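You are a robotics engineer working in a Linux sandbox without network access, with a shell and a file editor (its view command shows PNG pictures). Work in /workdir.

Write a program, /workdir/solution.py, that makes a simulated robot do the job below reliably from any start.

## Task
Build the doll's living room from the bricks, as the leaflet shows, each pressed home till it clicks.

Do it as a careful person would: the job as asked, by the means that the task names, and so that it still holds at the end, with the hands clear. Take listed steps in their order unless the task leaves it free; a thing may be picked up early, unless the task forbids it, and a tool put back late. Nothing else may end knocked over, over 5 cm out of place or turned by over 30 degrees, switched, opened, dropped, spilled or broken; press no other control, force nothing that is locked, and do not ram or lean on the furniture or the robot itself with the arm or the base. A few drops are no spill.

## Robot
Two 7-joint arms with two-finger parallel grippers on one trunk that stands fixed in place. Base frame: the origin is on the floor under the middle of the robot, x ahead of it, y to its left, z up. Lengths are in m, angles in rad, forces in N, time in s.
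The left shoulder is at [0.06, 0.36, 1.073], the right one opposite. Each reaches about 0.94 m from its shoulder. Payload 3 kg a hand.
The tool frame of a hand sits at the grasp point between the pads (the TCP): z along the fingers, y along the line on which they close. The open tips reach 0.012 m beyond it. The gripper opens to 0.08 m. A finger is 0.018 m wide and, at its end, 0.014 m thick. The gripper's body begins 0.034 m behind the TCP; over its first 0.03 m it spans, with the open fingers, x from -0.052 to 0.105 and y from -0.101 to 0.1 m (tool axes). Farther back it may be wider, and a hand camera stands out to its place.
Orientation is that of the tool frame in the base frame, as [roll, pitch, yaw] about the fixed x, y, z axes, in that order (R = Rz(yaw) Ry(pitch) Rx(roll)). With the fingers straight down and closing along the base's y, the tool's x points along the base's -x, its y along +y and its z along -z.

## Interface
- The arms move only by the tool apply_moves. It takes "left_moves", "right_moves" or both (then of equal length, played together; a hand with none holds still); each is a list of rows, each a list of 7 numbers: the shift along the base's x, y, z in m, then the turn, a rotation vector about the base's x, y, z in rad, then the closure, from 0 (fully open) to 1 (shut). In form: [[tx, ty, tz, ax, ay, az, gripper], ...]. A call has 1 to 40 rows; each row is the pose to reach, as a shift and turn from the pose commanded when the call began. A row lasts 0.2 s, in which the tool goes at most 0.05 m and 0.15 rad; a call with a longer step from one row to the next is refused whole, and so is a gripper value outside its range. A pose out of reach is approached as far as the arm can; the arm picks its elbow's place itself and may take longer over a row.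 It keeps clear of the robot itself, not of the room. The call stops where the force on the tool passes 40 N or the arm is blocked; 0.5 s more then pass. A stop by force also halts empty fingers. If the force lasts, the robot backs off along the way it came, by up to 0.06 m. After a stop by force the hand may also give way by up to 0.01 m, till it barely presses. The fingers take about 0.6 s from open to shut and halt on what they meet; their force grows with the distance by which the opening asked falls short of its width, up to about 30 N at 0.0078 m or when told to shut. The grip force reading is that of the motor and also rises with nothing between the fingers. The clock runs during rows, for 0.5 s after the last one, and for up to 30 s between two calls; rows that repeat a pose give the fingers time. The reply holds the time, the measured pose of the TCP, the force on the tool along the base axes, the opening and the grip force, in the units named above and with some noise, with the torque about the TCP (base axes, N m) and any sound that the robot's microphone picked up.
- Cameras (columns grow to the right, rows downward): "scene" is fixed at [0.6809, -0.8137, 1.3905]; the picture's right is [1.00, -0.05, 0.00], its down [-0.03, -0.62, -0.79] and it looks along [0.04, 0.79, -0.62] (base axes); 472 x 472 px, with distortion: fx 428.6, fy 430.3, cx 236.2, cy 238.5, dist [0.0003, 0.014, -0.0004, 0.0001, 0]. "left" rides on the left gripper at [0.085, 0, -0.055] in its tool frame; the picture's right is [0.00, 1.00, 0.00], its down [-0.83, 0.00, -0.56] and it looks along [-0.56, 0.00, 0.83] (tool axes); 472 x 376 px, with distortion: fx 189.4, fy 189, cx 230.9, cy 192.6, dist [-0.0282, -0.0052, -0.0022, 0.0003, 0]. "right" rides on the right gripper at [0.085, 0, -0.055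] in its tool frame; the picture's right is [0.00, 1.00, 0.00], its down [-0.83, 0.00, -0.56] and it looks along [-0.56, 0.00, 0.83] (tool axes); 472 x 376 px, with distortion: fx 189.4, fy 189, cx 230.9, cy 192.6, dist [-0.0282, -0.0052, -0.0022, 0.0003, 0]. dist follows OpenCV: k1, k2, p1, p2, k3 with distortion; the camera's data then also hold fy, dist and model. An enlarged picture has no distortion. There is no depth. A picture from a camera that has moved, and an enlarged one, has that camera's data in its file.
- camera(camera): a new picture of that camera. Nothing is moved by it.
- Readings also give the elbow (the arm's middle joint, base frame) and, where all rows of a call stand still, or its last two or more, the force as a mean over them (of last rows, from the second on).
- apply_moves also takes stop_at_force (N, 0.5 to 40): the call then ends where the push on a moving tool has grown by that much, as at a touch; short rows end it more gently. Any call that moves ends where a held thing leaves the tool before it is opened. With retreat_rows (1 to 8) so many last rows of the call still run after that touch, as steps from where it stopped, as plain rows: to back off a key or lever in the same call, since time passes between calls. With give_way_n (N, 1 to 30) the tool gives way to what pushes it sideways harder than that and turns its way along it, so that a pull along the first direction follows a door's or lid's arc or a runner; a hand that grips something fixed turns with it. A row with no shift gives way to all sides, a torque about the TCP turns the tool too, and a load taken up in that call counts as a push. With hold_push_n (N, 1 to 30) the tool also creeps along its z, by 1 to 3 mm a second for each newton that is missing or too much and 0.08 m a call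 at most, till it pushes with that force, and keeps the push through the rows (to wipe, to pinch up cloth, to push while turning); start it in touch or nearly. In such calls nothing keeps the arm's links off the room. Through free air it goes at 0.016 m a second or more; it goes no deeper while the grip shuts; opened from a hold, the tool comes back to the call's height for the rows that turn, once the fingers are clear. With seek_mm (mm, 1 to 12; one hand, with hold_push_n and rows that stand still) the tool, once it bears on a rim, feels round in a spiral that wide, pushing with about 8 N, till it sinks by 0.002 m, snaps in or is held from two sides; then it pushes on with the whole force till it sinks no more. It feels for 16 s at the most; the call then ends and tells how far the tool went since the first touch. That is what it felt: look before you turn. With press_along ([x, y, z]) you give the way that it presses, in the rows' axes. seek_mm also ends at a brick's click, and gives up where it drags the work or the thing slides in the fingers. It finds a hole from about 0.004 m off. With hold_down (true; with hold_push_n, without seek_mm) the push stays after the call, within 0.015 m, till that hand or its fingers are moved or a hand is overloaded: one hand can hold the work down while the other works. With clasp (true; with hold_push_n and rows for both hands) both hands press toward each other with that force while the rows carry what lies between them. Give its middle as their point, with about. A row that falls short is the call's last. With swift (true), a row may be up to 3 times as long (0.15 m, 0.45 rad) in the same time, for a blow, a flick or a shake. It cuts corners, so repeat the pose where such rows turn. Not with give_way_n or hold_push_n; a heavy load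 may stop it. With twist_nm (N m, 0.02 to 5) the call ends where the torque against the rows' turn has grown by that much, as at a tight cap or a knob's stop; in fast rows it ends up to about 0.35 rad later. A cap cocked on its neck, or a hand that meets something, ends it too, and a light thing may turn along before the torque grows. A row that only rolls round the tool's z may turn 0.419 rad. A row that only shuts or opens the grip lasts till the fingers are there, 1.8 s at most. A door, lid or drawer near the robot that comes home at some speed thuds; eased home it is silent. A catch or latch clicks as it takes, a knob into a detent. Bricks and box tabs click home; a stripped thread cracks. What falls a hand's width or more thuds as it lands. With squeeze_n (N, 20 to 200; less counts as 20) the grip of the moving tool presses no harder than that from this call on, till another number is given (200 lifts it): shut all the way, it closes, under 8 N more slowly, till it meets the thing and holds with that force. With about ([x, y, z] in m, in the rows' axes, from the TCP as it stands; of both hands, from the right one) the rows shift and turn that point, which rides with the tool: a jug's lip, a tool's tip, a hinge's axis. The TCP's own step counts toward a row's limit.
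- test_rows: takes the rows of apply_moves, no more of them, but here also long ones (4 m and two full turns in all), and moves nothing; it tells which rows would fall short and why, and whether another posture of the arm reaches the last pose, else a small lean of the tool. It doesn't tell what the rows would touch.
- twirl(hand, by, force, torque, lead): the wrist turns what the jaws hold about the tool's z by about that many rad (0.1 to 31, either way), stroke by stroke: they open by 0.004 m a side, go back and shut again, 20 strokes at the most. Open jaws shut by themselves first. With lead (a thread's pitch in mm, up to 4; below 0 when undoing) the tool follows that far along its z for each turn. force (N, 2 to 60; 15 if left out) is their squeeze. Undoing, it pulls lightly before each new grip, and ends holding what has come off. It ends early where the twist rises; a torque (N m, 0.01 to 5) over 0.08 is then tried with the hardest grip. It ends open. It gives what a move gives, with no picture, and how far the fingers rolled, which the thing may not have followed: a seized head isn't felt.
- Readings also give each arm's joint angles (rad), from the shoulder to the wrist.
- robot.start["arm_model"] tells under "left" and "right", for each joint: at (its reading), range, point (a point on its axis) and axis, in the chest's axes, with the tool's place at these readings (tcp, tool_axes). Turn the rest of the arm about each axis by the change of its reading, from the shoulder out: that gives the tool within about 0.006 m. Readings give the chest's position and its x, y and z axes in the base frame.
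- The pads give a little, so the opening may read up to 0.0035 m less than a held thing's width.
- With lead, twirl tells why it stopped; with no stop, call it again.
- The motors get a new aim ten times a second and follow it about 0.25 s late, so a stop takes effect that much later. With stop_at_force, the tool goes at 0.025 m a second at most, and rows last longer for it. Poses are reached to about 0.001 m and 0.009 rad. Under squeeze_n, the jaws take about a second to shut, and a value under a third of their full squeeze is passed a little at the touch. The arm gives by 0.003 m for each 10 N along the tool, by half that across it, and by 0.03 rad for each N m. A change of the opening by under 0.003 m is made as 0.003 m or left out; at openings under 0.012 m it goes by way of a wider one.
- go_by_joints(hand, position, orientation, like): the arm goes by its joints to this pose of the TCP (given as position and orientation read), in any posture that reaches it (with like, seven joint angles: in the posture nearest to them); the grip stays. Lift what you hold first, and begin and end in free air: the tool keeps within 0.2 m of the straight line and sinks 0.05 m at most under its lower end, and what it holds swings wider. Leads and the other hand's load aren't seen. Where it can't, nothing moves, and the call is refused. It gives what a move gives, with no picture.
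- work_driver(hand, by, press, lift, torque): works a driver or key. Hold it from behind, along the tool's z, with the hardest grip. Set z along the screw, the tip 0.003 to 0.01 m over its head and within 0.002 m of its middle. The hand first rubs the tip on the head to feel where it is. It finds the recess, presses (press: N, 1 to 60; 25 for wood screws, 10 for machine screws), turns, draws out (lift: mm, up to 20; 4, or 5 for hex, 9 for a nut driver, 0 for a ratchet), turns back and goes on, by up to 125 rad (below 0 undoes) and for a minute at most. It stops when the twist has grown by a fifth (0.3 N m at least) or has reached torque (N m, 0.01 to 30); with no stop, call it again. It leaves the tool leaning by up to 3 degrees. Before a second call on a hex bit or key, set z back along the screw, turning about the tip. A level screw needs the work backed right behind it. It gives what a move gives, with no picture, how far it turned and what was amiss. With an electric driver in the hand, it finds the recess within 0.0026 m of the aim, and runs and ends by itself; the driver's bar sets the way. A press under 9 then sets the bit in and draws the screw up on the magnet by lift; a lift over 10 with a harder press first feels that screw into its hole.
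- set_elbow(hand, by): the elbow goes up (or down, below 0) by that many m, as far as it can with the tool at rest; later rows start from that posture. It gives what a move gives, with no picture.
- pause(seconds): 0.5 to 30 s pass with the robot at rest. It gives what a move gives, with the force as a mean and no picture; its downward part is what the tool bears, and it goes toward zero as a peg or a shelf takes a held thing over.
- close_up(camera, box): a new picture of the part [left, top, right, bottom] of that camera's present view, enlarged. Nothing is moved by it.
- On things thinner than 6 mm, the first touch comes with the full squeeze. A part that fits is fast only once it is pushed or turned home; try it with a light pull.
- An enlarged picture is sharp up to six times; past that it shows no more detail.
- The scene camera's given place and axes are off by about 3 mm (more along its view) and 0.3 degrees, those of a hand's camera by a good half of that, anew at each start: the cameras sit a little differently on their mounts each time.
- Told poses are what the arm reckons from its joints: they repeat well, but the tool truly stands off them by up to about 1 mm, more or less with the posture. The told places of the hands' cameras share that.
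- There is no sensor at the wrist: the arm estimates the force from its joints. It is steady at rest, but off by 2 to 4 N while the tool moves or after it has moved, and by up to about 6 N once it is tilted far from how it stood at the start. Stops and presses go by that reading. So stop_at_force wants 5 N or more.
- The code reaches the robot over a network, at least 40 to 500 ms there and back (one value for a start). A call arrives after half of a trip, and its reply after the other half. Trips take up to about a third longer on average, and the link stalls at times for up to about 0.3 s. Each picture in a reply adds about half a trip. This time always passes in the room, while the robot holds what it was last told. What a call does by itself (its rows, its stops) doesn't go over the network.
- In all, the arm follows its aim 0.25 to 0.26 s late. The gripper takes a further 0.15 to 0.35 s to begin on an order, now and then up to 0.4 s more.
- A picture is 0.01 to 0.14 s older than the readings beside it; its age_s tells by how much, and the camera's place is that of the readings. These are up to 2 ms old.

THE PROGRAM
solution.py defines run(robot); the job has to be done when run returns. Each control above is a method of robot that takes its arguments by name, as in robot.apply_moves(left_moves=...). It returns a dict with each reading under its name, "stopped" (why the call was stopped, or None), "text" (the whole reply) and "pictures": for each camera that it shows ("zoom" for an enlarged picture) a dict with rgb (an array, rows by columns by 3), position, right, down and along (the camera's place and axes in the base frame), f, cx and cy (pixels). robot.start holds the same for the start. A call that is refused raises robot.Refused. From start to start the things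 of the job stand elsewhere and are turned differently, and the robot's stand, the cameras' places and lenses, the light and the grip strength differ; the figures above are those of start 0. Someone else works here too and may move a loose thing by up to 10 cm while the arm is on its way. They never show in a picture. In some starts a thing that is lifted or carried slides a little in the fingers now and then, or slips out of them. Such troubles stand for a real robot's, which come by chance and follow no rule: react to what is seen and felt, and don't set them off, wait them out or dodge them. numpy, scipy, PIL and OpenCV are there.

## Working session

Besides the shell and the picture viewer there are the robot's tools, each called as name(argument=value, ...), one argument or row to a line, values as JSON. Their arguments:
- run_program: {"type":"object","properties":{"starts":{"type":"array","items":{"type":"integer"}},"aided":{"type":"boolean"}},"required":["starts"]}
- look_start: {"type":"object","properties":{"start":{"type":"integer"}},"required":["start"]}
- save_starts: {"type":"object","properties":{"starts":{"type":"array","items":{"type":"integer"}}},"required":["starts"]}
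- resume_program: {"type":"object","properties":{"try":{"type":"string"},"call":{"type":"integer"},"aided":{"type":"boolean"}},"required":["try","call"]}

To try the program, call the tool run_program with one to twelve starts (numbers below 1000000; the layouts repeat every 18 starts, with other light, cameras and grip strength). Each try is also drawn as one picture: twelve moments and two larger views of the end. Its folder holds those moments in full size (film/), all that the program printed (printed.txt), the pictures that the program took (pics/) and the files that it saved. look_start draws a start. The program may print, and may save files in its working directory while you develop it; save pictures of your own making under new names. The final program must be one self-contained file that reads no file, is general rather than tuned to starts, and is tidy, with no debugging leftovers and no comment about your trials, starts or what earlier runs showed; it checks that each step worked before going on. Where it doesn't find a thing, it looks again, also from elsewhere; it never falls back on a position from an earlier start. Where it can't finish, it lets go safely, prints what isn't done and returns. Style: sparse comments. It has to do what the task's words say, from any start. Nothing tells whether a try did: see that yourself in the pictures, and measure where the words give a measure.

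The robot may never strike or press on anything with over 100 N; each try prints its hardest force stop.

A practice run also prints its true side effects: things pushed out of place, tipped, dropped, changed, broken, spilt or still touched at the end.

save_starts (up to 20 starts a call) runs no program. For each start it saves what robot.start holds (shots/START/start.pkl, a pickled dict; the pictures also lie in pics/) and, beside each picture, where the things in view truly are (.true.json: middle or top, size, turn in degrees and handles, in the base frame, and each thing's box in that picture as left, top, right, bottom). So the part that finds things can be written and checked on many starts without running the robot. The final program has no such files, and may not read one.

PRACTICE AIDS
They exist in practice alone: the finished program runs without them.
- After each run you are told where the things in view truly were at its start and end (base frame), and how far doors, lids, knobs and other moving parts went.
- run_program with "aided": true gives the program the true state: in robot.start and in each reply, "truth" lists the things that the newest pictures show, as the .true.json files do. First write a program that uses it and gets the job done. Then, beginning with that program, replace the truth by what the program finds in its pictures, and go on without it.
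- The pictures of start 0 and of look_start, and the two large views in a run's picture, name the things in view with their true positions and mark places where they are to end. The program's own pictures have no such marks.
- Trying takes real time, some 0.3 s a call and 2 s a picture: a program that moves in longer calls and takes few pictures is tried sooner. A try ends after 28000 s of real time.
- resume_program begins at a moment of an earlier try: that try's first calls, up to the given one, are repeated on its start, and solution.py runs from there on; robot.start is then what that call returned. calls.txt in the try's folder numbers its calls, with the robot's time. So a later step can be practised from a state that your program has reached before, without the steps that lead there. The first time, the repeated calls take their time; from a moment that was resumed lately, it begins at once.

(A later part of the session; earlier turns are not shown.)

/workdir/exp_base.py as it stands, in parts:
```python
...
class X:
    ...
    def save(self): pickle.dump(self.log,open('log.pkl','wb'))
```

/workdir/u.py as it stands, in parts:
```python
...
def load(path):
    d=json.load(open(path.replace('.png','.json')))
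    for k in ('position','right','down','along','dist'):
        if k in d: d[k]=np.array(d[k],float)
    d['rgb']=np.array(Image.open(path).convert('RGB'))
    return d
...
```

run_program(
  starts=[5,10,29],
  aided=true,
)

```text
start 5: the program ran to its end; ended at 146 s after 113 calls; force stops 0; side effects: none; picture: runs/008_start5/film.png
truly, at the start (base frame, m): beige base plate middle [0.751, -0.057, 0.751], turned -90.0 degrees; red two-by-three brick middle [0.872, 0.31, 0.758], turned -90.0 degrees; red two-by-three brick middle [0.75, 0.306, 0.758], turned 92.0 degrees; red two-by-three brick middle [0.754, -0.227, 0.758], turned 88.0 degrees; red two-by-three brick middle [0.695, -0.416, 0.758], turned 89.0 degrees; red two-by-three brick middle [0.819, -0.227, 0.758], turned -90.0 degrees; red two-by-three brick middle [0.747, 0.23, 0.758], turned -88.0 degrees; blue two-by-two building tile middle [0.812, 0.24, 0.749], turned 88.0 degrees; white two-by-two building tile middle [0.753, -0.297, 0.749], turned -86.0 degrees; white two-by-two building tile middle [0.821, -0.372, 0.749], turned -93.0 degrees; blue two-by-two building tile middle [0.685, 0.129, 0.749], turned 90.0 degrees; red one-by-four brick middle [0.676, 0.208, 0.758], turned 90.0 degrees; red one-by-four brick middle [0.674, 0.302, 0.758], turned 91.0 degrees; red two-by-three brick middle [0.807, 0.309, 0.758], turned 94.0 degrees; red two-by-three brick middle [0.815, -0.302, 0.758], turned -88.0 degrees; white two-by-two brick middle [0.875, 0.241, 0.758], turned 91.0 degrees
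truly, at the end (base frame, m): beige base plate middle [0.751, -0.057, 0.751], turned -90.0 degrees; red two-by-three brick middle [0.872, 0.31, 0.758], turned -90.0 degrees; red two-by-three brick middle [0.75, 0.306, 0.758], turned 92.0 degrees; red two-by-three brick middle [0.754, -0.227, 0.758], turned 88.0 degrees; red two-by-three brick middle [0.695, -0.416, 0.758], turned 89.0 degrees; red two-by-three brick middle [0.819, -0.227, 0.758], turned -90.0 degrees; red two-by-three brick middle [0.747, 0.23, 0.758], turned -88.0 degrees; blue two-by-two building tile middle [0.812, 0.24, 0.749], turned 88.0 degrees; white two-by-two building tile middle [0.754, -0.297, 0.749], turned -91.0 degrees; white two-by-two building tile middle [0.821, -0.372, 0.749], turned -93.0 degrees; blue two-by-two building tile middle [0.685, 0.129, 0.749], turned 90.0 degrees; red one-by-four brick middle [0.676, 0.207, 0.758], turned 90.0 degrees; red one-by-four brick middle [0.674, 0.302, 0.758], turned 91.0 degrees; red two-by-three brick middle [0.807, 0.309, 0.758], turned 94.0 degrees; red two-by-three brick middle [0.815, -0.302, 0.758], turned -88.0 degrees; white two-by-two brick middle [0.875, 0.241, 0.758], turned 91.0 degrees
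0.048 0.1 []
116.4 right [0.6931, -0.2532, 0.7595] e [ 0.1 -0.2 -0.5] [-5. -1. -3.] F [-1.0, -1.5, 0.0] o 0.0308 30.1 []
117.3 right [0.693, -0.2525, 0.7956] e [0.  0.5 0.6] [-5. -1. -3.] F [-0.4, 0.7, 0.0] o 0.0308 29.9 []
118.4 right [0.6933, -0.2527, 0.7653] e [0.3 0.3 0.3] [-5. -1. -3.] F [-0.5, -0.1, 1.6] o 0.0308 29.9 []
119.6 right [0.6932, -0.2529, 0.7612] e [0.2 0.1 0.4] [-5. -1. -3.] F [-1.1, -1.5, 1.2] o 0.0308 30.0 []
121.2 right [0.6932, -0.253, 0.7608] e [0.2 0.  0. ] [-5. -1. -3.] F [-1.8, -1.2, 0.7] o 0.048 0.1 []
122.2 right [0.6923, -0.2531, 0.8156] e [-0.7 -0.1 -0.4] [ 4.  0. -1.] F [-0.7, -0.6, -1.5] o 0.048 0.0 []
123.3 right [0.6941, -0.3485, 0.8156] e [ 0.1  0.5 -0.4] [ 5.  0. -1.] F [-0.4, 0.4, 0.9] o 0.048 0.0 []
124.9 right [0.6941, -0.3493, 0.7647] e [ 0.1 -0.3 -0.3] [ 4.  0. -1.] F [-0.5, 0.1, 0.9] o 0.048 0.0 []
126.9 right [0.6941, -0.3494, 0.7647] e [ 0.1 -0.4 -0.3] [ 4.  0. -1.] F [-0.4, 0.1, 0.8] o 0.0312 29.7 []
127.7 right [0.6936, -0.3489, 0.7999] e [-0.4  0.1 -0.1] [ 2.  0. -1.] F [-0.1, -0.8, 1.1] o 0.0312 30.4 []
128.8 right [0.6939, -0.3489, 0.7695] e [-0.1  0.1 -0.5] [ 2.  0. -1.] F [-1.1, -1.1, 1.6] o 0.0312 30.0 []
130.0 right [0.6942, -0.349, 0.766] e [0.2 0.  0.2] [ 4.  0. -1.] F [-1.6, -1.4, 1.9] o 0.0312 29.5 []
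131.8 right [0.6941, -0.349, 0.766] e [0.1 0.  0.2] [ 4.  0. -1.] F [-1.7, -1.5, 2.0] o 0.048 0.1 []
132.8 right [0.6936, -0.3491, 0.8157] e [-0.4 -0.1 -0.3] [ 4.  0. -1.] F [0.2, -2.2, -0.6] o 0.048 0.0 []
133.8 right [0.7544, -0.3627, 0.8163] e [-0.6 -0.7  0.3] [ 4.  4. -2.] F [-2.0, 0.1, 0.5] o 0.048 0.0 []
135.2 right [0.7546, -0.3621, 0.7648] e [-0.4 -0.1 -0.2] [ 2.  1. -2.] F [-1.4, -1.3, 1.6] o 0.048 0.0 []
137.2 right [0.7545, -0.3621, 0.7648] e [-0.5 -0.1 -0.2] [ 4.  1. -2.] F [-1.4, -1.3, 1.5] o 0.0308 30.1 []
138.0 right [0.7545, -0.3626, 0.7991] e [-0.5 -0.6 -0.9] [ 4.  1. -2.] F [0.8, -0.1, -1.3] o 0.0308 29.4 []
139.2 right [0.755, -0.3625, 0.7698] e [ 0.  -0.5 -0.2] [ 2.  1. -2.] F [0.1, 1.0, 2.4] o 0.0308 29.9 []
140.4 right [0.7546, -0.3624, 0.766] e [-0.4 -0.4  0.2] [ 2.  1. -2.] F [-0.5, 0.2, 2.5] o 0.0308 29.9 []
141.8 right [0.7546, -0.3624, 0.7659] e [-0.4 -0.4  0.1] [ 2.  1. -2.] F [-0.4, 0.1, 2.4] o 0.048 0.0 []
142.7 right [0.7543, -0.362, 0.8153] e [-0.7  0.  -0.7] [ 4.  1. -2.] F [-1.2, -0.4, -0.1] o 0.048 0.0 []
146.2 right [0.5499, -0.4198, 0.9997] e [-0.1  0.2 -0.3] [ 4. -2. -2.] F [-0.1, 0.2, 0.5] o 0.048 0.0 []








































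 197.73255515098572

start 10: the program ran to its end; ended at 198 s after 113 calls; force stops 0; side effects: none; picture: runs/008_start10/film.png
truly, at the start (base frame, m): beige base plate middle [0.747, -0.043, 0.751], turned -90.0 degrees; red two-by-three brick middle [0.865, 0.324, 0.758], turned -90.0 degrees; red two-by-three brick middle [0.743, 0.32, 0.758], turned 93.0 degrees; red two-by-three brick middle [0.75, -0.213, 0.758], turned 88.0 degrees; red two-by-three brick middle [0.693, -0.402, 0.758], turned 90.0 degrees; red two-by-three brick middle [0.815, -0.213, 0.758], turned -90.0 degrees; red two-by-three brick middle [0.741, 0.244, 0.758], turned -88.0 degrees; blue two-by-two building tile middle [0.806, 0.255, 0.749], turned 88.0 degrees; white two-by-two building tile middle [0.75, -0.283, 0.749], turned -86.0 degrees; white two-by-two building tile middle [0.818, -0.357, 0.749], turned -93.0 degrees; blue two-by-two building tile middle [0.68, 0.143, 0.749], turned 91.0 degrees; red one-by-four brick middle [0.67, 0.221, 0.758], turned 91.0 degrees; red one-by-four brick middle [0.668, 0.315, 0.758], turned 92.0 degrees; red two-by-three brick middle [0.801, 0.323, 0.758], turned 95.0 degrees; red two-by-three brick middle [0.812, -0.288, 0.758], turned -88.0 degrees; white two-by-two brick middle [0.868, 0.256, 0.758], turned 91.0 degrees
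truly, at the end (base frame, m): beige base plate middle [0.747, -0.043, 0.751], turned -90.0 degrees; red two-by-three brick middle [0.865, 0.324, 0.758], turned -90.0 degrees; red two-by-three brick middle [0.743, 0.32, 0.758], turned 93.0 degrees; red two-by-three brick middle [0.75, -0.213, 0.758], turned 88.0 degrees; red two-by-three brick middle [0.693, -0.402, 0.758], turned 90.0 degrees; red two-by-three brick middle [0.815, -0.213, 0.758], turned -90.0 degrees; red two-by-three brick middle [0.741, 0.244, 0.758], turned -89.0 degrees; blue two-by-two building tile middle [0.806, 0.255, 0.749], turned 88.0 degrees; white two-by-two building tile middle [0.75, -0.284, 0.749], turned -91.0 degrees; white two-by-two building tile middle [0.818, -0.357, 0.749], turned -93.0 degrees; blue two-by-two building tile middle [0.68, 0.143, 0.749], turned 90.0 degrees; red one-by-four brick middle [0.672, 0.221, 0.758], turned 90.0 degrees; red one-by-four brick middle [0.668, 0.315, 0.758], turned 92.0 degrees; red two-by-three brick middle [0.801, 0.323, 0.758], turned 95.0 degrees; red two-by-three brick middle [0.812, -0.288, 0.758], turned -88.0 degrees; white two-by-two brick middle [0.868, 0.256, 0.758], turned 91.0 degrees
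.1] o 0.0476 0.0 []
155.7 right [0.689, -0.2388, 0.7604] e [0.  0.2 0.4] [ 2. -4. -0.] F [0.0, -1.8, -0.1] o 0.0304 43.2 []
156.8 right [0.6888, -0.2392, 0.794] e [-0.2 -0.2 -1. ] [ 2. -2. -1.] F [-0.8, 0.0, -0.4] o 0.0304 42.6 []
159.0 right [0.6887, -0.239, 0.7652] e [-0.3  0.   0.2] [ 2. -4. -0.] F [1.4, -1.8, 0.2] o 0.0304 42.5 []
160.6 right [0.6888, -0.239, 0.7605] e [-0.2  0.  -0.3] [ 2. -4. -0.] F [1.9, -1.1, 0.9] o 0.0304 42.8 []
162.7 right [0.6887, -0.239, 0.7606] e [-0.3  0.  -0.2] [ 2. -4. -0.] F [1.9, -1.1, 1.0] o 0.0476 0.0 []
164.1 right [0.6891, -0.2387, 0.8162] e [0.1 0.3 0.2] [ 2. -4. -0.] F [0.0, 0.4, -1.3] o 0.0476 0.1 []
165.7 right [0.69, -0.3347, 0.8165] e [0.  0.3 0.5] [ 4. -4. -0.] F [0.6, 0.4, 1.2] o 0.0476 0.2 []
168.3 right [0.6901, -0.3349, 0.7647] e [ 0.1  0.1 -0.3] [ 2. -4. -0.] F [1.0, -0.9, 1.1] o 0.0476 0.1 []
170.8 right [0.6901, -0.3349, 0.765] e [0.1 0.1 0. ] [ 2. -2. -0.] F [0.7, -0.4, 1.4] o 0.0308 43.2 []
172.1 right [0.6899, -0.3351, 0.8004] e [-0.1 -0.1  0.4] [ 2. -2. -1.] F [0.4, -0.3, 0.2] o 0.0308 42.5 []
174.3 right [0.6901, -0.3351, 0.7699] e [ 0.1 -0.1 -0.1] [ 2. -4. -0.] F [0.8, -0.1, 0.5] o 0.0308 43.4 []
175.8 right [0.6898, -0.3354, 0.7663] e [-0.2 -0.4  0.5] [ 2. -4. -0.] F [-0.2, -0.9, -0.3] o 0.0308 42.8 []
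177.8 right [0.6898, -0.3355, 0.7664] e [-0.2 -0.5  0.6] [ 2. -4. -0.] F [-0.2, -0.9, -0.3] o 0.048 0.0 []
179.2 right [0.69, -0.3351, 0.8153] e [ 0.  -0.1 -0.7] [ 2. -4. -0.] F [0.6, 0.0, -1.1] o 0.048 0.1 []
180.6 right [0.7514, -0.3482, 0.8157] e [ 0.4 -0.2 -0.3] [ 3.  2. -0.] F [0.5, 0.9, -0.3] o 0.048 0.1 []
183.1 right [0.751, -0.3479, 0.7651] e [0.  0.1 0.1] [ 2. -4. -0.] F [0.2, 0.5, 1.5] o 0.048 0.0 []
185.5 right [0.7509, -0.348, 0.7649] e [-0.1  0.  -0.1] [ 2. -4. -0.] F [0.1, 0.6, 1.5] o 0.0308 43.2 []
186.9 right [0.7506, -0.3481, 0.8] e [-0.4 -0.1  0. ] [ 2. -4. -0.] F [0.2, -1.6, -0.3] o 0.0308 43.0 []
189.0 right [0.751, -0.3485, 0.7708] e [ 0.  -0.5  0.8] [ 2. -4. -0.] F [0.4, -0.4, 0.7] o 0.0308 43.1 []
190.6 right [0.7506, -0.3477, 0.766] e [-0.4  0.3  0.2] [ 2. -4. -0.] F [0.1, 1.0, -0.8] o 0.0308 42.9 []
192.7 right [0.7506, -0.3481, 0.7659] e [-0.4 -0.1  0.1] [ 2. -4. -0.] F [0.2, 0.8, -0.6] o 0.0476 0.0 []
194.1 right [0.7513, -0.3488, 0.8155] e [ 0.3 -0.8 -0.5] [ 2. -2. -1.] F [1.2, -0.3, -0.1] o 0.0476 0.0 []
197.9 right [0.5499, -0.4197, 0.9998] e [-0.1  0.3 -0.2] [-2. -2. -4.] F [0.7, -1.1, -0.7] o 0.0476 0.1 []








































 248.09866952896118

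start 29: the program ran to its end; ended at 140 s after 113 calls; force stops 0; side effects: none; picture: runs/008_start29/film.png
truly, at the start (base frame, m): beige base plate middle [0.754, 0.053, 0.751], turned -94.0 degrees; red two-by-three brick middle [0.898, 0.411, 0.758], turned -94.0 degrees; red two-by-three brick middle [0.777, 0.415, 0.758], turned 88.0 degrees; red two-by-three brick middle [0.745, -0.117, 0.758], turned 84.0 degrees; red two-by-three brick middle [0.674, -0.302, 0.758], turned 85.0 degrees; red two-by-three brick middle [0.81, -0.122, 0.758], turned -94.0 degrees; red two-by-three brick middle [0.769, 0.34, 0.758], turned -92.0 degrees; blue two-by-two building tile middle [0.834, 0.346, 0.749], turned 84.0 degrees; white two-by-two building tile middle [0.739, -0.187, 0.749], turned -90.0 degrees; white two-by-two building tile middle [0.802, -0.266, 0.749], turned -97.0 degrees; blue two-by-two building tile middle [0.7, 0.243, 0.749], turned 86.0 degrees; red one-by-four brick middle [0.696, 0.322, 0.758], turned 86.0 degrees; red one-by-four brick middle [0.701, 0.416, 0.758], turned 87.0 degrees; red two-by-three brick middle [0.834, 0.414, 0.758], turned 90.0 degrees; red two-by-three brick middle [0.801, -0.196, 0.758], turned -92.0 degrees; white two-by-two brick middle [0.897, 0.342, 0.758], turned 87.0 degrees
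truly, at the end (base frame, m): beige base plate middle [0.754, 0.053, 0.751], turned -94.0 degrees; red two-by-three brick middle [0.898, 0.411, 0.758], turned -94.0 degrees; red two-by-three brick middle [0.777, 0.415, 0.758], turned 88.0 degrees; red two-by-three brick middle [0.745, -0.117, 0.758], turned 84.0 degrees; red two-by-three brick middle [0.674, -0.302, 0.758], turned 85.0 degrees; red two-by-three brick middle [0.81, -0.122, 0.758], turned -94.0 degrees; red two-by-three brick middle [0.769, 0.34, 0.758], turned -92.0 degrees; blue two-by-two building tile middle [0.834, 0.346, 0.749], turned 84.0 degrees; white two-by-two building tile middle [0.739, -0.187, 0.749], turned -95.0 degrees; white two-by-two building tile middle [0.802, -0.266, 0.749], turned -97.0 degrees; blue two-by-two building tile middle [0.7, 0.243, 0.749], turned 86.0 degrees; red one-by-four brick middle [0.713, 0.317, 0.754], turned 87.0 degrees; red one-by-four brick middle [0.701, 0.416, 0.758], turned 87.0 degrees; red two-by-three brick middle [0.834, 0.414, 0.758], turned 90.0 degrees; red two-by-three brick middle [0.801, -0.196, 0.758], turned -92.0 degrees; white two-by-two brick middle [0.897, 0.342, 0.758], turned 87.0 degrees
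.0477 0.1 []
111.8 right [0.6821, -0.138, 0.7603] e [-0.4  0.5  0.3] [-0. -2.  1.] F [0.2, -1.2, 1.5] o 0.0307 44.1 []
112.6 right [0.6825, -0.1384, 0.7953] e [0.  0.1 0.3] [-0. -2.  1.] F [1.9, -2.2, 1.8] o 0.0307 44.1 []
113.6 right [0.6826, -0.1379, 0.7651] e [0.1 0.6 0.1] [-0. -4.  1.] F [-0.2, 0.1, 1.9] o 0.0307 44.0 []
114.8 right [0.6826, -0.138, 0.761] e [0.1 0.5 0.2] [-0. -2.  1.] F [0.5, -0.5, 1.0] o 0.0307 44.0 []
116.3 right [0.6825, -0.138, 0.761] e [0.  0.5 0.2] [-0. -2.  1.] F [0.4, -0.6, 1.1] o 0.0477 0.1 []
117.2 right [0.6821, -0.1378, 0.8155] e [-0.4  0.7 -0.5] [-0. -2.  1.] F [-0.6, -1.0, 1.5] o 0.0477 0.1 []
118.4 right [0.6768, -0.2337, 0.8167] e [0.  0.6 0.7] [ 2. -4.  2.] F [1.3, -1.1, -0.1] o 0.0477 0.0 []
119.8 right [0.6766, -0.2343, 0.7652] e [-0.2  0.   0.2] [-0. -2.  1.] F [-0.7, -0.5, 2.3] o 0.0477 0.1 []
121.8 right [0.6766, -0.2344, 0.7653] e [-0.2 -0.1  0.3] [-0. -2.  1.] F [-0.1, -0.4, 2.7] o 0.031 43.8 []
122.5 right [0.6763, -0.2346, 0.7999] e [-0.5 -0.3 -0.1] [-0. -2.  1.] F [0.6, -1.3, 0.8] o 0.031 43.6 []
123.7 right [0.6764, -0.2346, 0.7698] e [-0.4 -0.3 -0.2] [-0. -2.  1.] F [-1.0, -0.2, 0.6] o 0.031 44.0 []
124.8 right [0.6768, -0.234, 0.7655] e [ 0.   0.3 -0.3] [-0. -2.  1.] F [-0.4, -0.1, 0.9] o 0.031 43.7 []
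126.2 right [0.6768, -0.234, 0.7654] e [ 0.   0.3 -0.4] [-0. -2.  1.] F [-0.9, 0.6, 1.0] o 0.048 0.0 []
127.1 right [0.677, -0.234, 0.816] e [ 0.2  0.3 -0. ] [-0. -2.  1.] F [0.1, -0.1, -0.2] o 0.048 0.0 []
128.1 right [0.7359, -0.2512, 0.8156] e [-0.8  0.3 -0.4] [ 2.  1. -0.] F [1.4, -1.8, 1.3] o 0.048 0.1 []
129.5 right [0.7361, -0.2517, 0.7652] e [-0.6 -0.2  0.2] [-0. -2. -0.] F [-0.8, -1.0, 0.1] o 0.048 0.1 []
131.5 right [0.7361, -0.2516, 0.7652] e [-0.6 -0.1  0.2] [-0. -2. -0.] F [-0.9, -0.9, 0.0] o 0.0307 43.1 []
132.2 right [0.7363, -0.2514, 0.7994] e [-0.4  0.1 -0.6] [ 0.  1. -0.] F [-1.2, -3.4, -0.1] o 0.0307 43.8 []
133.2 right [0.7365, -0.2515, 0.7697] e [-0.2  0.  -0.3] [-0. -2.  2.] F [-0.7, 1.3, 1.5] o 0.0307 44.7 []
134.4 right [0.7362, -0.2517, 0.766] e [-0.5 -0.2  0.2] [-0. -2. -0.] F [-2.2, -0.8, 0.4] o 0.0307 43.6 []
135.9 right [0.7362, -0.2517, 0.766] e [-0.5 -0.2  0.2] [-0. -2. -0.] F [-2.2, -0.8, 0.5] o 0.0477 0.1 []
136.9 right [0.7367, -0.2518, 0.8162] e [-0.  -0.3  0.2] [-0. -2. -0.] F [-0.1, -2.5, 1.4] o 0.0477 0.1 []
140.0 right [0.5495, -0.4196, 1.0] e [-0.5  0.4  0. ] [ 6. -0. -6.] F [-0.3, -1.5, 0.7] o 0.0477 0.1 []








































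 214.94467425346375
```

```bash
cd /workdir; ls runs; for d in runs/*; do tail -1 $d/printed.txt 2>/dev/null| cut -c1-100; done
```

```text
002_start1
003_start11
004_start11
005_start11
006_start11
007_start0
008_start10
008_start29
008_start5
2.25 times; it has an f, cx and cy of its own {'position': array([0.601 , 0.0676, 1.8471]), 'right':
[0.8981, 0.1138, 1.0012] None
28.9 left [0.7093, 0.0534, 0.8644] [-3.14, -0.004, 3.14] F [-0.7, 1.5, 0.1] M [-0.16, -0.09, 0.01] o
39.6 right [0.7172, -0.0169, 0.8008] [3.14, -0.005, 3.075] F [-3.5, -0.9, 0.1] M [-0.02, -0.32, -0.1
284.94198632240295
 248.09866952896118
 214.94467425346375
 197.73255515098572
```

```bash
cd /workdir; sed -n 23,33p runs/008_start29/printed.txt | cut -c1-140; cat > showlog.py <<'E'
import pickle,sys,numpy as np
from PIL import Image
def grid(ims,out,cols=4,scale=1):
    ims=[Image.fromarray(i) for i in ims]
    ims=[i.resize((int(i.width*scale),int(i.height*scale)),Image.LANCZOS) for i in ims]
    w=max(i.width for i in ims);h=max(i.height for i in ims)
    M=Image.new('RGB',(w*min(cols,len(ims)),h*((len(ims)+cols-1)//cols)))
    for k,i in enumerate(ims): M.paste(i,((k%cols)*w,(k//cols)*h))
    M.save(out)
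E
python3 -c "
from showlog import *
ims=[]
for r in ['008_start29','008_start10','008_start5']:
    L=pickle.load(open(f'runs/{r}/log.pkl','rb'))
    ims+=[l['pic']['rgb'] for l in L if l.get('name')=='red4' or l['tag']=='survey']
print(L[0]['keys'])
grid(ims,'v/a.png',4,0.9)"
```

```text
40.3 left [0.7001, 0.2434, 0.8161] e [-1.   0.2  0.1] [-1. -2. -2.] F [2.2, 0.6, -1.4] o 0.0477 0.1 []
43.6 left [0.6975, 0.3208, 0.8165] e [-0.1 -0.8  0.5] [-0. -4. -3.] F [1.0, -0.4, 1.8] o 0.0316 0.0 []
45.0 left [0.6999, 0.321, 0.7797] e [ 2.3 -0.6 13.7] [ -2. -34.   0.] F [-7.7, 1.7, 25.7] o 0.031 0.0 []
47.0 left [0.7033, 0.3212, 0.7821] e [ 5.7 -0.4 16.1] [ -0. -32.  -0.] F [0.8, 0.6, 27.7] o 0.0 33.5 []
47.9 left [0.6969, 0.3214, 0.8005] e [-0.7 -0.2 -0.5] [ 2. -2.  0.] F [0.7, 0.4, -0.3] o 0.0 33.9 []
48.9 left [0.6977, 0.321, 0.7728] e [ 0.1 -0.6  1.8] [ 2. -2.  0.] F [0.1, 0.3, 6.0] o 0.0 33.5 []
50.0 left [0.6976, 0.321, 0.7726] e [ 0.  -0.6  5.8] [ 2. -7.  0.] F [-2.1, 1.0, 14.2] o 0.0 34.0 []
52.2 left [0.6976, 0.3207, 0.7728] e [ 0.  -0.9  6. ] [ 2. -7.  0.] F [1.9, 0.0, 1.1] o 0.0319 0.0 []
53.2 left [0.6971, 0.3212, 0.8153] e [-0.5 -0.4 -0.7] [ 4.  1. -2.] F [-0.3, 0.0, -0.1] o 0.0319 0.0 []
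56.7 left [0.7683, 0.2658, 0.8159] e [-0.6  0.3 -0.1] [ 1.  3. -2.] F [1.5, 0.6, 1.1] o 0.048 0.0 []
58.1 left [0.7693, 0.2654, 0.7654] e [ 0.4 -0.1  0.4] [-0.  3. -6.] F [1.6, 0.5, 0.8] o 0.048 0.1 []
['stopped', 'text', 'taken', 'truth', 'pictures']
```

View /workdir/v/a.png

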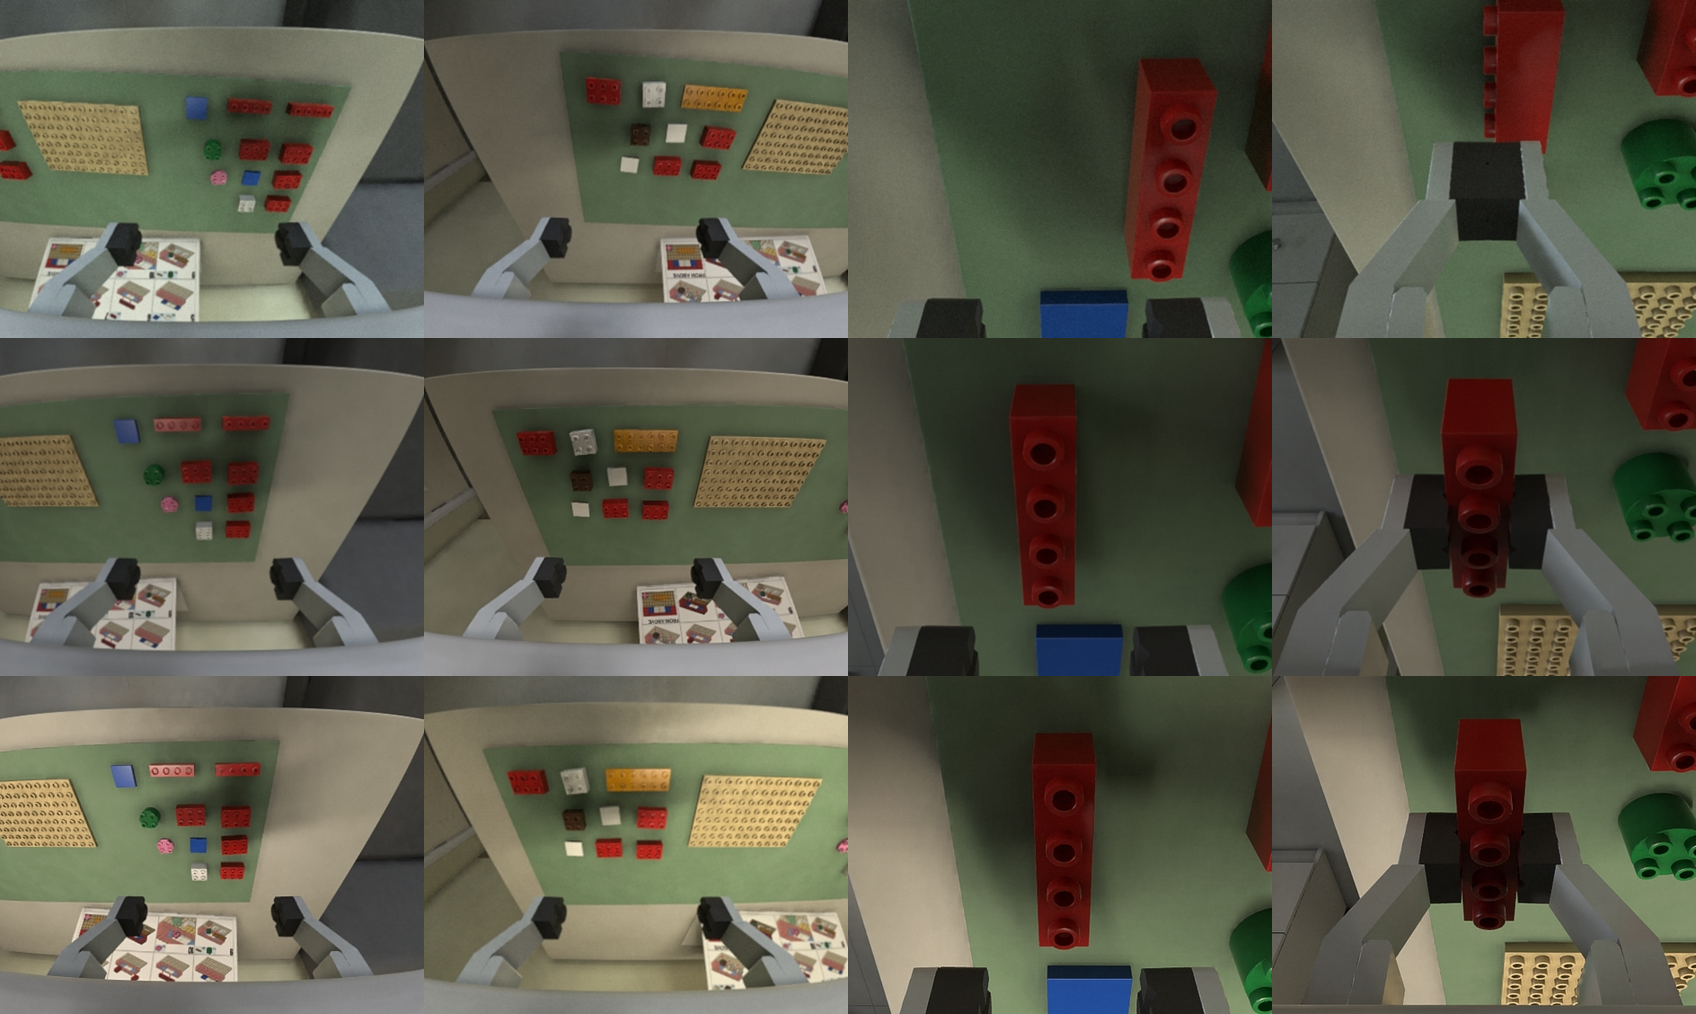

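```bash
cd /workdir; mkdir -p src; cat > src/10_geometry.py <<'E'
"""Builds the doll's living room from loose bricks on the studded base plate."""
import itertools
from collections import namedtuple

import cv2
import numpy as np
from scipy import ndimage
from scipy.optimize import least_squares
from scipy.spatial.transform import Rotation

PITCH = 0.016
BRICK, FLAT = 0.0192, 0.0064
STUD_H, STUD_R, HOLE_R = 0.0042, 0.0047, 0.0031
PLAY = 0.0001

Kind = namedtuple("Kind", "name colour nx ny height studs round")
BASE = Kind("base plate", "beige", 8, 12, FLAT, True, False)
SEAT = Kind("red 2x3 brick", "red", 3, 2, BRICK, True, False)
BACK = Kind("red 1x4 brick", "red", 1, 4, BRICK, True, False)
BLUE_TILE = Kind("blue tile", "blue", 2, 2, FLAT, False, False)
WHITE_TILE = Kind("white tile", "white", 2, 2, FLAT, False, False)
LEG = Kind("white 2x2 brick", "white", 2, 2, BRICK, True, False)
POT = Kind("brown 2x2 brick", "brown", 2, 2, BRICK, True, False)
TOP = Kind("orange 2x6 plate", "orange", 2, 6, FLAT, True, False)
STEM = Kind("green round brick", "green", 2, 2, BRICK, True, True)
FLOWER = Kind("pink round plate", "pink", 2, 2, FLAT, True, True)
LOOSE_KINDS = (SEAT, BACK, BLUE_TILE, WHITE_TILE, LEG, POT, TOP, STEM, FLOWER)

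# The leaflet: step, piece, its first row (from the front), its first column (from the left), bricks under it.
LEAFLET = (
    (2, SEAT, 5, 4, 0), (2, SEAT, 5, 6, 0),
    (3, SEAT, 5, 8, 0), (3, SEAT, 5, 2, 0),
    (4, SEAT, 5, 0, 0), (4, SEAT, 5, 10, 0),
    (5, WHITE_TILE, 5, 4, 1), (5, WHITE_TILE, 5, 6, 1), (5, BLUE_TILE, 5, 8, 1), (5, BLUE_TILE, 5, 2, 1),
    (6, BACK, 7, 6, 1), (6, BACK, 7, 2, 1),
    (7, SEAT, 5, 0, 1), (7, SEAT, 5, 10, 1),
    (8, POT, 0, 10, 0), (8, LEG, 1, 6, 0), (8, LEG, 1, 2, 0),
    (9, TOP, 1, 2, 1), (9, STEM, 0, 10, 1),
    (10, FLOWER, 0, 10, 2),
)


def pose(position=(0, 0, 0), turn=(0, 0, 0)):
    T = np.eye(4)
    T[:3, :3] = Rotation.from_rotvec(turn).as_matrix()
    T[:3, 3] = position
    return T


def level(position, yaw=0.0):
    return pose(position, (0, 0, yaw))


def inverse(T):
    return np.linalg.inv(T)


def carry(T, points):
    return np.asarray(points, float) @ T[:3, :3].T + T[:3, 3]


def shifted(T, by):
    return pose(by) @ T


def turn_of(T):
    return Rotation.from_matrix(T[:3, :3]).as_rotvec()


def yaw_of(T):
    return np.arctan2(T[1, 0] - T[0, 1], T[0, 0] + T[1, 1])


def tilt_of(T):
    return np.arccos(np.clip(T[2, 2], -1, 1))


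def wrap(angle, period=2 * np.pi):
    return (angle + period / 2) % period - period / 2


def half_size(kind):
    return np.array([kind.nx, kind.ny]) * PITCH / 2 - PLAY


def full_height(kind):
    return kind.height + STUD_H * kind.studs


def stud_centres(kind):
    if not kind.studs:
        return np.zeros((0, 2))
    grid = itertools.product(np.arange(kind.nx) - (kind.nx - 1) / 2, np.arange(kind.ny) - (kind.ny - 1) / 2)
    return PITCH * np.array(list(grid))


def circle(n):
    a = (np.arange(n) + 0.5) * 2 * np.pi / n
    return np.stack([np.cos(a), np.sin(a)], 1)


def at_height(xy, z):
    return np.column_stack([xy, np.broadcast_to(z, len(xy))])


def outline(kind):
    if kind.round:
        return circle(24) * half_size(kind)
    return half_size(kind) * [[1, 1], [-1, 1], [-1, -1], [1, -1]]


def hull_points(kind):
    rims = (stud_centres(kind)[:, None] + STUD_R * circle(8)).reshape(-1, 2)
    return np.vstack([at_height(outline(kind), 0), at_height(outline(kind), kind.height),
                      at_height(rims, full_height(kind))])


# A solid is an upright box, or a cylinder of radius half[0], standing on the origin of its frame.
Solid = namedtuple("Solid", "frame half height round")


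def solids_of(kind, T, studs=True):
    found = [Solid(T, half_size(kind), kind.height, kind.round)]
    for x, y in stud_centres(kind) if studs else ():
        frame = T.copy()
        frame[:3, 3] = carry(T, (x, y, kind.height))
        found.append(Solid(frame, np.array([STUD_R, STUD_R]), STUD_H, True))
    return found


def hidden(points, eye, solids, shrink=0.0002):
    """Which points lie inside or behind one of the solids."""
    out = np.zeros(len(points), bool)
    for solid in solids:
        R, origin = solid.frame[:3, :3], solid.frame[:3, 3]
        e = (eye - origin) @ R
        d = (points - eye) @ R
        d[np.abs(d) < 1e-9] = 1e-9
        high = np.append(solid.half - shrink, solid.height - shrink)
        low = np.append(-high[:2], -shrink)
        t0, t1 = (low - e) / d, (high - e) / d
        enter, leave = np.minimum(t0, t1).max(1), np.maximum(t0, t1).min(1)
        if solid.round:
            a, b = (d[:, :2] ** 2).sum(1), d[:, :2] @ e[:2]
            root = np.sqrt(np.maximum(b * b - a * (e[:2] @ e[:2] - high[0] ** 2), 0))
            enter, leave = np.maximum(enter, (-b - root) / a), np.minimum(leave, (-b + root) / a)
        out |= (enter < leave) & (enter < 1) & (leave > 0)
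    return out


E
cat > src/20_vision.py <<'E'
class View:
    """A picture with its camera; fix is the measured error of the camera's mount."""

    def __init__(self, picture, fix=np.eye(4)):
        self.rgb = np.ascontiguousarray(picture["rgb"], np.uint8)
        self.size = np.array(self.rgb.shape[1::-1])
        axes = np.array([picture["right"], picture["down"], picture["along"]], float).T
        self.told = pose(picture["position"], Rotation.from_matrix(axes).as_rotvec())
        self.frame = self.told @ fix
        self.eye = self.frame[:3, 3]
        self.focal = np.array([picture["f"], picture.get("fy") or picture["f"]], float)
        self.centre = np.array([picture["cx"], picture["cy"]], float)
        self.dist = np.zeros(5) if picture.get("dist") is None else np.array(picture["dist"], float)
        smooth = cv2.GaussianBlur(self.rgb.astype(np.float32), (0, 0), 0.7)
        tone = np.log(smooth + 25)
        self.gx = cv2.Scharr(tone, cv2.CV_32F, 1, 0) / 32
        self.gy = cv2.Scharr(tone, cv2.CV_32F, 0, 1) / 32
        self.grain = float(np.median(np.linalg.norm(self.gx, axis=2))) + 0.002

    def project(self, points):
        c = (np.asarray(points, float) - self.eye) @ self.frame[:3, :3]
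        depth = np.maximum(c[..., 2], 1e-3)
        x, y = c[..., 0] / depth, c[..., 1] / depth
        if self.dist.any():
            k1, k2, p1, p2, k3 = self.dist
            r = np.minimum(x * x + y * y, 3.2)
            s = 1 + r * (k1 + r * (k2 + r * k3))
            x, y = x * s + 2 * p1 * x * y + p2 * (r + 2 * x * x), y * s + p1 * (r + 2 * y * y) + 2 * p2 * x * y
        return np.stack([x, y], -1) * self.focal + self.centre

    def inside(self, uv, margin=3):
        return ((uv >= margin) & (uv < self.size - 1 - margin)).all(-1)

    def pixel_size(self, point):
        return (np.asarray(point) - self.eye) @ self.frame[:3, 2] / self.focal[0]


def sample(image, uv):
    uv = np.asarray(uv, np.float32)
    return cv2.remap(image, uv[..., 0], uv[..., 1], cv2.INTER_LINEAR, borderMode=cv2.BORDER_REPLICATE)


def edge_rows(kind, eye, step):
    """Rows of point, tangent and weight along the edges of a piece that show from eye, in its own frame."""
    rows = []

    def line(a, b, weight):
        n = max(int(np.linalg.norm(b - a) / step), 2)
        s = (np.arange(n) + 0.5)[:, None] / n
        rows.append(np.column_stack([a + s * (b - a), np.tile((b - a) / np.linalg.norm(b - a), (n, 1)),
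                                     np.full(n, weight)]))

    def ring(centre, radius, z, near, far):
        u = circle(max(int(2 * np.pi * radius / step), 10))
        facing = u @ (eye[:2] - centre) > radius
        rows.append(np.column_stack([at_height(centre + radius * u, z), -u[:, 1], u[:, 0], 0 * u[:, 0],
                                     np.where(facing, near, far)]))

    def flanks(centre, radius, z0, z1, weight):
        d = eye[:2] - centre
        if np.linalg.norm(d) > 3 * radius:
            for side in (-1, 1):
                a = np.arctan2(d[1], d[0]) + side * np.arccos(radius / np.linalg.norm(d))
                p = centre + radius * np.array([np.cos(a), np.sin(a)])
                line(np.append(p, z0), np.append(p, z1), weight)

    h = kind.height
    if kind.round:
        radius = half_size(kind)[0]
        ring(np.zeros(2), radius, h, 0.6, 1)
        ring(np.zeros(2), radius, 0, 1, 0)
        flanks(np.zeros(2), radius, 0, h, 1)
    else:
        corners = outline(kind)
        sides = np.roll(corners, -1, 0) - corners
        facing = sides[:, 1] * (eye[0] - corners[:, 0]) - sides[:, 0] * (eye[1] - corners[:, 1]) > 0
        for i, a in enumerate(corners):
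            b = a + sides[i]
            line(np.append(a, h), np.append(b, h), 0.6 if facing[i] else 1)
            if facing[i]:
                line(np.append(a, 0), np.append(b, 0), 1)
            if facing[i] != facing[i - 1]:
                line(np.append(a, 0), np.append(a, h), 1)
    for centre in stud_centres(kind):
        ring(centre, HOLE_R, h + STUD_H, 1, 1)
        ring(centre, STUD_R, h + STUD_H, 0, 0.5)
    rows = np.vstack(rows)
    return rows[rows[:, 6] > 0]


class Edges:
    """The visible edges of a rigid group of pieces, given as (kind, frame within the group), at pose T."""

    def __init__(self, view, parts, T, cover=()):
        self.view = view
        step = max(5 * view.pixel_size(T[:3, 3]), 0.001)
        points, tangents, weights, owners, solids = [], [], [], [], list(cover)
        for i, (kind, frame) in enumerate(parts):
            rows = edge_rows(kind, carry(inverse(T @ frame), view.eye), step)
            points.append(carry(frame, rows[:, :3]))
            tangents.append(rows[:, 3:6] @ frame[:3, :3].T)
            weights.append(rows[:, 6])
            owners.append(np.full(len(rows), i))
            solids += solids_of(kind, T @ frame)
        points = np.vstack(points)
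        world = carry(T, points)
        keep = view.inside(view.project(world), 6)
        keep[keep] = ~hidden(world[keep], view.eye, solids)
        self.points, self.tangents = points[keep], np.vstack(tangents)[keep]
        self.weights, self.owners = np.concatenate(weights)[keep], np.concatenate(owners)[keep]

    def in_picture(self, T):
        uv = self.view.project(carry(T, self.points))
        along = self.view.project(carry(T, self.points + 1e-4 * self.tangents)) - uv
        along /= np.linalg.norm(along, axis=1, keepdims=True) + 1e-12
        return uv, along[:, ::-1] * [1, -1]

    def offsets(self, T, reach):
        """For each point, how far along its normal the picture's edge lies, and how plain that edge is."""
        uv, normal = self.in_picture(T)
        s = np.arange(-np.ceil(2 * reach) - 2, np.ceil(2 * reach) + 3) / 2
        across, lengthwise = 0, 0
        for slide in (-1.5, 0, 1.5):
            at = (uv + slide * normal[:, ::-1] * [1, -1])[:, None] + s[None, :, None] * normal[:, None]
            gx, gy = sample(self.view.gx, at), sample(self.view.gy, at)
            across = across + (gx * normal[:, 0, None, None] + gy * normal[:, 1, None, None]) / 3
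            lengthwise = lengthwise + (gy * normal[:, 0, None, None] - gx * normal[:, 1, None, None]) / 3
        g, other = np.linalg.norm(across, axis=2), np.linalg.norm(lengthwise, axis=2)
        mid = g[:, 1:-1]
        peak = (mid >= g[:, :-2]) & (mid > g[:, 2:]) & (mid > 1.5 * other[:, 1:-1])
        best = np.argmax(peak * mid * np.exp(-0.5 * (s[1:-1] / (0.6 * reach)) ** 2), 1) + 1
        i = np.arange(len(uv))
        before, top, after = g[i, best - 1], g[i, best], g[i, best + 1]
        offset = s[best] + 0.25 * np.clip((after - before) / np.maximum(2 * top - before - after, 1e-9), -1, 1)
        plain = np.clip((top / self.view.grain - 1.2) / 2.5, 0, 1) * peak[i, best - 1] * self.view.inside(uv)
        return uv, normal, offset, plain

    def agreement(self, T):
        _, _, offset, plain = self.offsets(T, 2)
        return self.weights * plain * (np.abs(offset) < 1.3)

    def score(self, T):
        if len(self.points) < 20:
            return 0.0
        return self.agreement(T).sum() / self.weights.sum()

    def search(self, T, moves):
        """The best of the poses T @ move, each also shifted over a grid; moves is (turns, shifts)."""
        view = self.view
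        turns, shifts = moves
        if not hasattr(view, "ridges"):
            view.ridges = ridge_maps(view)
        pick = np.linspace(0, len(self.points) - 1, min(len(self.points), 700)).astype(int)
        best = (-1, T)
        for turn in turns:
            turned = T @ turn
            _, normal = self.in_picture(turned)
            way = np.round(np.arctan2(normal[pick, 1], normal[pick, 0]) * 8 / np.pi).astype(int) % 8
            uv = view.project(carry(turned, self.points[pick])[None] + (shifts @ T[:3, :3].T)[:, None])
            uv = np.clip(np.round(uv).astype(int), 0, view.size - 1)
            total = view.ridges[way[None], uv[..., 1], uv[..., 0]] @ self.weights[pick]
            if total.max() > best[0]:
                best = (total.max(), shifted(turned, T[:3, :3] @ shifts[total.argmax()]))
        return best[1]

    def refine(self, T, prior, sigma, reaches=(3, 2.5, 2, 1.5, 1.5)):
        """Least squares on the edges; sigma holds how far (x, y, z, roll, pitch, yaw) may stray from prior."""
        stiffness = 1 / np.asarray(sigma, float) ** 2
        for reach in reaches:
            uv, normal, offset, plain = self.offsets(T, reach)
            J = np.column_stack([
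                ((self.view.project(carry(T @ pose(d[:3], d[3:]), self.points)) - uv) * normal).sum(1) / 1e-5
                for d in 1e-5 * np.eye(6)])
            away = inverse(prior) @ T
            away = np.append(away[:3, 3], turn_of(away))
            d = np.zeros(6)
            for _ in range(4):
                w = self.weights * plain / (1 + ((offset - J @ d) / (0.4 * reach)) ** 2) ** 2 * 0.5
                d = np.linalg.solve(J.T @ (w[:, None] * J) + np.diag(stiffness), J.T @ (w * offset) - stiffness * away)
            T = T @ pose(d[:3], d[3:])
        return T


def ridge_maps(view):
    """For eight directions, how near each pixel is to an edge that faces that way."""
    maps = []
    for a in np.arange(8) * np.pi / 8:
        across = np.linalg.norm(view.gx * np.cos(a) + view.gy * np.sin(a), axis=2)
        along = np.linalg.norm(view.gy * np.cos(a) - view.gx * np.sin(a), axis=2)
        edge = np.maximum(across - 0.7 * along - view.grain, 0).astype(np.float32)
        edge = edge / (edge + 4 * view.grain)
        edge = cv2.GaussianBlur(edge, (0, 0), 1.0) - 0.5 * cv2.GaussianBlur(edge, (0, 0), 5)
        edge[[0, -1]] = edge[:, [0, -1]] = 0
        maps.append(edge)
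    return np.array(maps)


def spread(limit, step):
    n = int(np.ceil(limit / step))
    return np.arange(-n, n + 1) * limit / max(n, 1)


def grid(limits, step):
    return np.array(list(itertools.product(*(spread(limit, step) for limit in limits))))


def fit(view, parts, guess, sigma, shift=(0, 0, 0), yaw=0.0, pitch=0.0, cover=()):
    """Pose of the parts near guess and the share of their edges found; shift, yaw and pitch bound the search."""
    edges = Edges(view, parts, guess, cover)
    if len(edges.points) < 20:
        return guess, 0.0
    step = 2 * view.pixel_size(guess[:3, 3])
    swing = step / np.sqrt((edges.points ** 2).sum(1).mean())
    turns = [pose(turn=(0, p, y)) for p in spread(pitch, swing) for y in spread(yaw, swing)]
    T = edges.search(guess, (turns, grid(shift, step)))
    for _ in range(2):
        edges = Edges(view, parts, T, cover)
        if len(edges.points) < 20:
            return guess, 0.0
        T = edges.refine(T, guess, sigma)
    return T, edges.score(T)


E
cat > build.sh <<'E'
#!/bin/bash
cd /workdir; cat src/*.py > lib.py
E
chmod +x build.sh; ./build.sh
cat > dbg.py <<'E'
import pickle,numpy as np,cv2,time
from lib import *
from showlog import grid as montage
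def draw(view,parts,T,cover=(),k=2,im=None):
    e=Edges(view,parts,T,cover)
    if im is None: im=cv2.resize(view.rgb,None,fx=k,fy=k,interpolation=cv2.INTER_CUBIC)
    if len(e.points)==0: return im
    ok=e.agreement(T)>0.2
    for p,o in zip(view.project(carry(T,e.points)),ok):
        cv2.circle(im,(int((p[0]+.5)*k*8-4),int((p[1]+.5)*k*8-4)),8,(0,255,255) if o else (255,0,255),-1,cv2.LINE_AA,3)
    return im
def six(T): return np.round(np.append(T[:3,3]*1000,np.degrees(turn_of(T))),2)
np.set_printoptions(suppress=True,linewidth=160)
RUNS=['007_start0','008_start5','008_start10','008_start29']
def logs(r): return pickle.load(open(f'/workdir/runs/{r}/log.pkl','rb'))
E
cat > t1.py <<'E'
from dbg import *
ims=[]
for r in RUNS:
  for l in logs(r):
    if l['tag']!='plate': continue
    v=View(l['pic']); c,a=l['plate']; G=level(c,np.radians(a)); t=time.time()
    parts=[(BASE,np.eye(4))]
    T,s=fit(v,parts,G,[.01,.01,.01,.02,.02,.05],(0.005,0.005,0.003),0.015)
    print(r,l['hand'],six(T),round(s,2),round(v.grain,4),round(time.time()-t,1))
    ims.append(draw(v,parts,T))
montage([ims[0],ims[5]],'v/a.png',2)
E
python3 t1.py
```

```text
007_start0 left [751.34 -15.71 745.28  -0.37   0.24   1.73] 0.88 0.01 0.4
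007_start0 left [751.59 -17.77 745.46   0.08  -0.19   1.75] 0.82 0.0111 0.3
007_start0 left [749.32 -18.71 745.55  -0.15   0.2    1.7 ] 0.95 0.0107 0.3
007_start0 left [751.93 -18.13 745.16  -0.08  -0.42   1.71] 0.84 0.0105 0.3
007_start0 right [749.52 -16.17 745.73  -0.09   0.19   1.65] 0.86 0.011 0.3
007_start0 right [748.26 -19.71 745.5   -0.22  -0.26   1.69] 0.78 0.0111 0.3
007_start0 right [751.11 -20.25 745.84   0.1    0.23   1.71] 0.96 0.0115 0.3
007_start0 right [748.16 -19.22 745.17   0.07  -0.67   1.72] 0.75 0.0107 0.4
008_start5 left [753.98 -54.43 744.22  -0.26   0.15  -0.24] 0.82 0.0094 0.4
008_start5 left [751.99 -58.19 744.21   0.09  -0.27  -0.15] 0.84 0.0115 0.4
008_start5 left [747.91 -56.3  743.93  -0.12  -0.03  -0.17] 0.94 0.0091 0.4
008_start5 left [752.22 -58.53 743.76  -0.01  -0.59  -0.29] 0.82 0.0101 0.3
008_start5 right [748.77 -55.71 747.    -0.34   0.42  -0.03] 0.64 0.0114 0.3
008_start5 right [750.68 -59.18 746.96  -0.52  -0.16  -0.24] 0.69 0.0119 0.3
008_start5 right [752.88 -57.45 747.55   0.27  -0.17  -0.14] 0.82 0.0112 0.3
008_start5 right [750.84 -59.07 746.71  -0.58  -0.39  -0.33] 0.7 0.0109 0.4
008_start10 left [745.57 -45.04 747.5   -0.62   0.21   0.1 ] 0.71 0.0093 0.4
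008_start10 left [745.21 -41.66 747.54   0.33  -0.71   0.1 ] 0.72 0.0109 0.4
008_start10 left [749.09 -41.7  747.76  -0.13  -0.17   0.11] 0.9 0.0103 0.4
008_start10 left [745.41 -41.88 746.79   0.07  -0.72   0.04] 0.73 0.0104 0.4
008_start10 right [747.98 -44.47 742.8    0.35   0.13  -0.18] 0.87 0.0085 0.4
008_start10 right [747.39 -40.87 742.62  -0.25  -0.22  -0.17] 0.81 0.0098 0.4
008_start10 right [744.1  -41.2  743.09   0.12   0.21  -0.12] 0.94 0.0089 0.4
008_start10 right [747.67 -40.64 741.96   0.03  -0.62  -0.11] 0.79 0.0092 0.4
008_start29 left [750.68  52.87 748.86  -0.54   0.03  -4.05] 0.68 0.0149 0.4
008_start29 left [752.93  55.49 748.62   0.42  -0.21  -4.  ] 0.67 0.0161 0.4
008_start29 left [755.59  52.1  748.99   0.08   0.14  -3.97] 0.93 0.0154 0.4
008_start29 left [753.04  55.12 748.51   0.49  -0.17  -4.  ] 0.69 0.0151 0.4
008_start29 right [755.17  54.96 743.16   0.43  -0.03  -4.16] 0.8 0.0113 0.4
008_start29 right [751.95  53.82 742.86  -0.41  -0.11  -4.14] 0.74 0.0115 0.4
008_start29 right [752.99  51.63 743.14   0.05  -0.01  -4.19] 0.94 0.0111 0.4
008_start29 right [752.35  54.07 742.52  -0.42  -0.4   -4.26] 0.75 0.011 0.4
```

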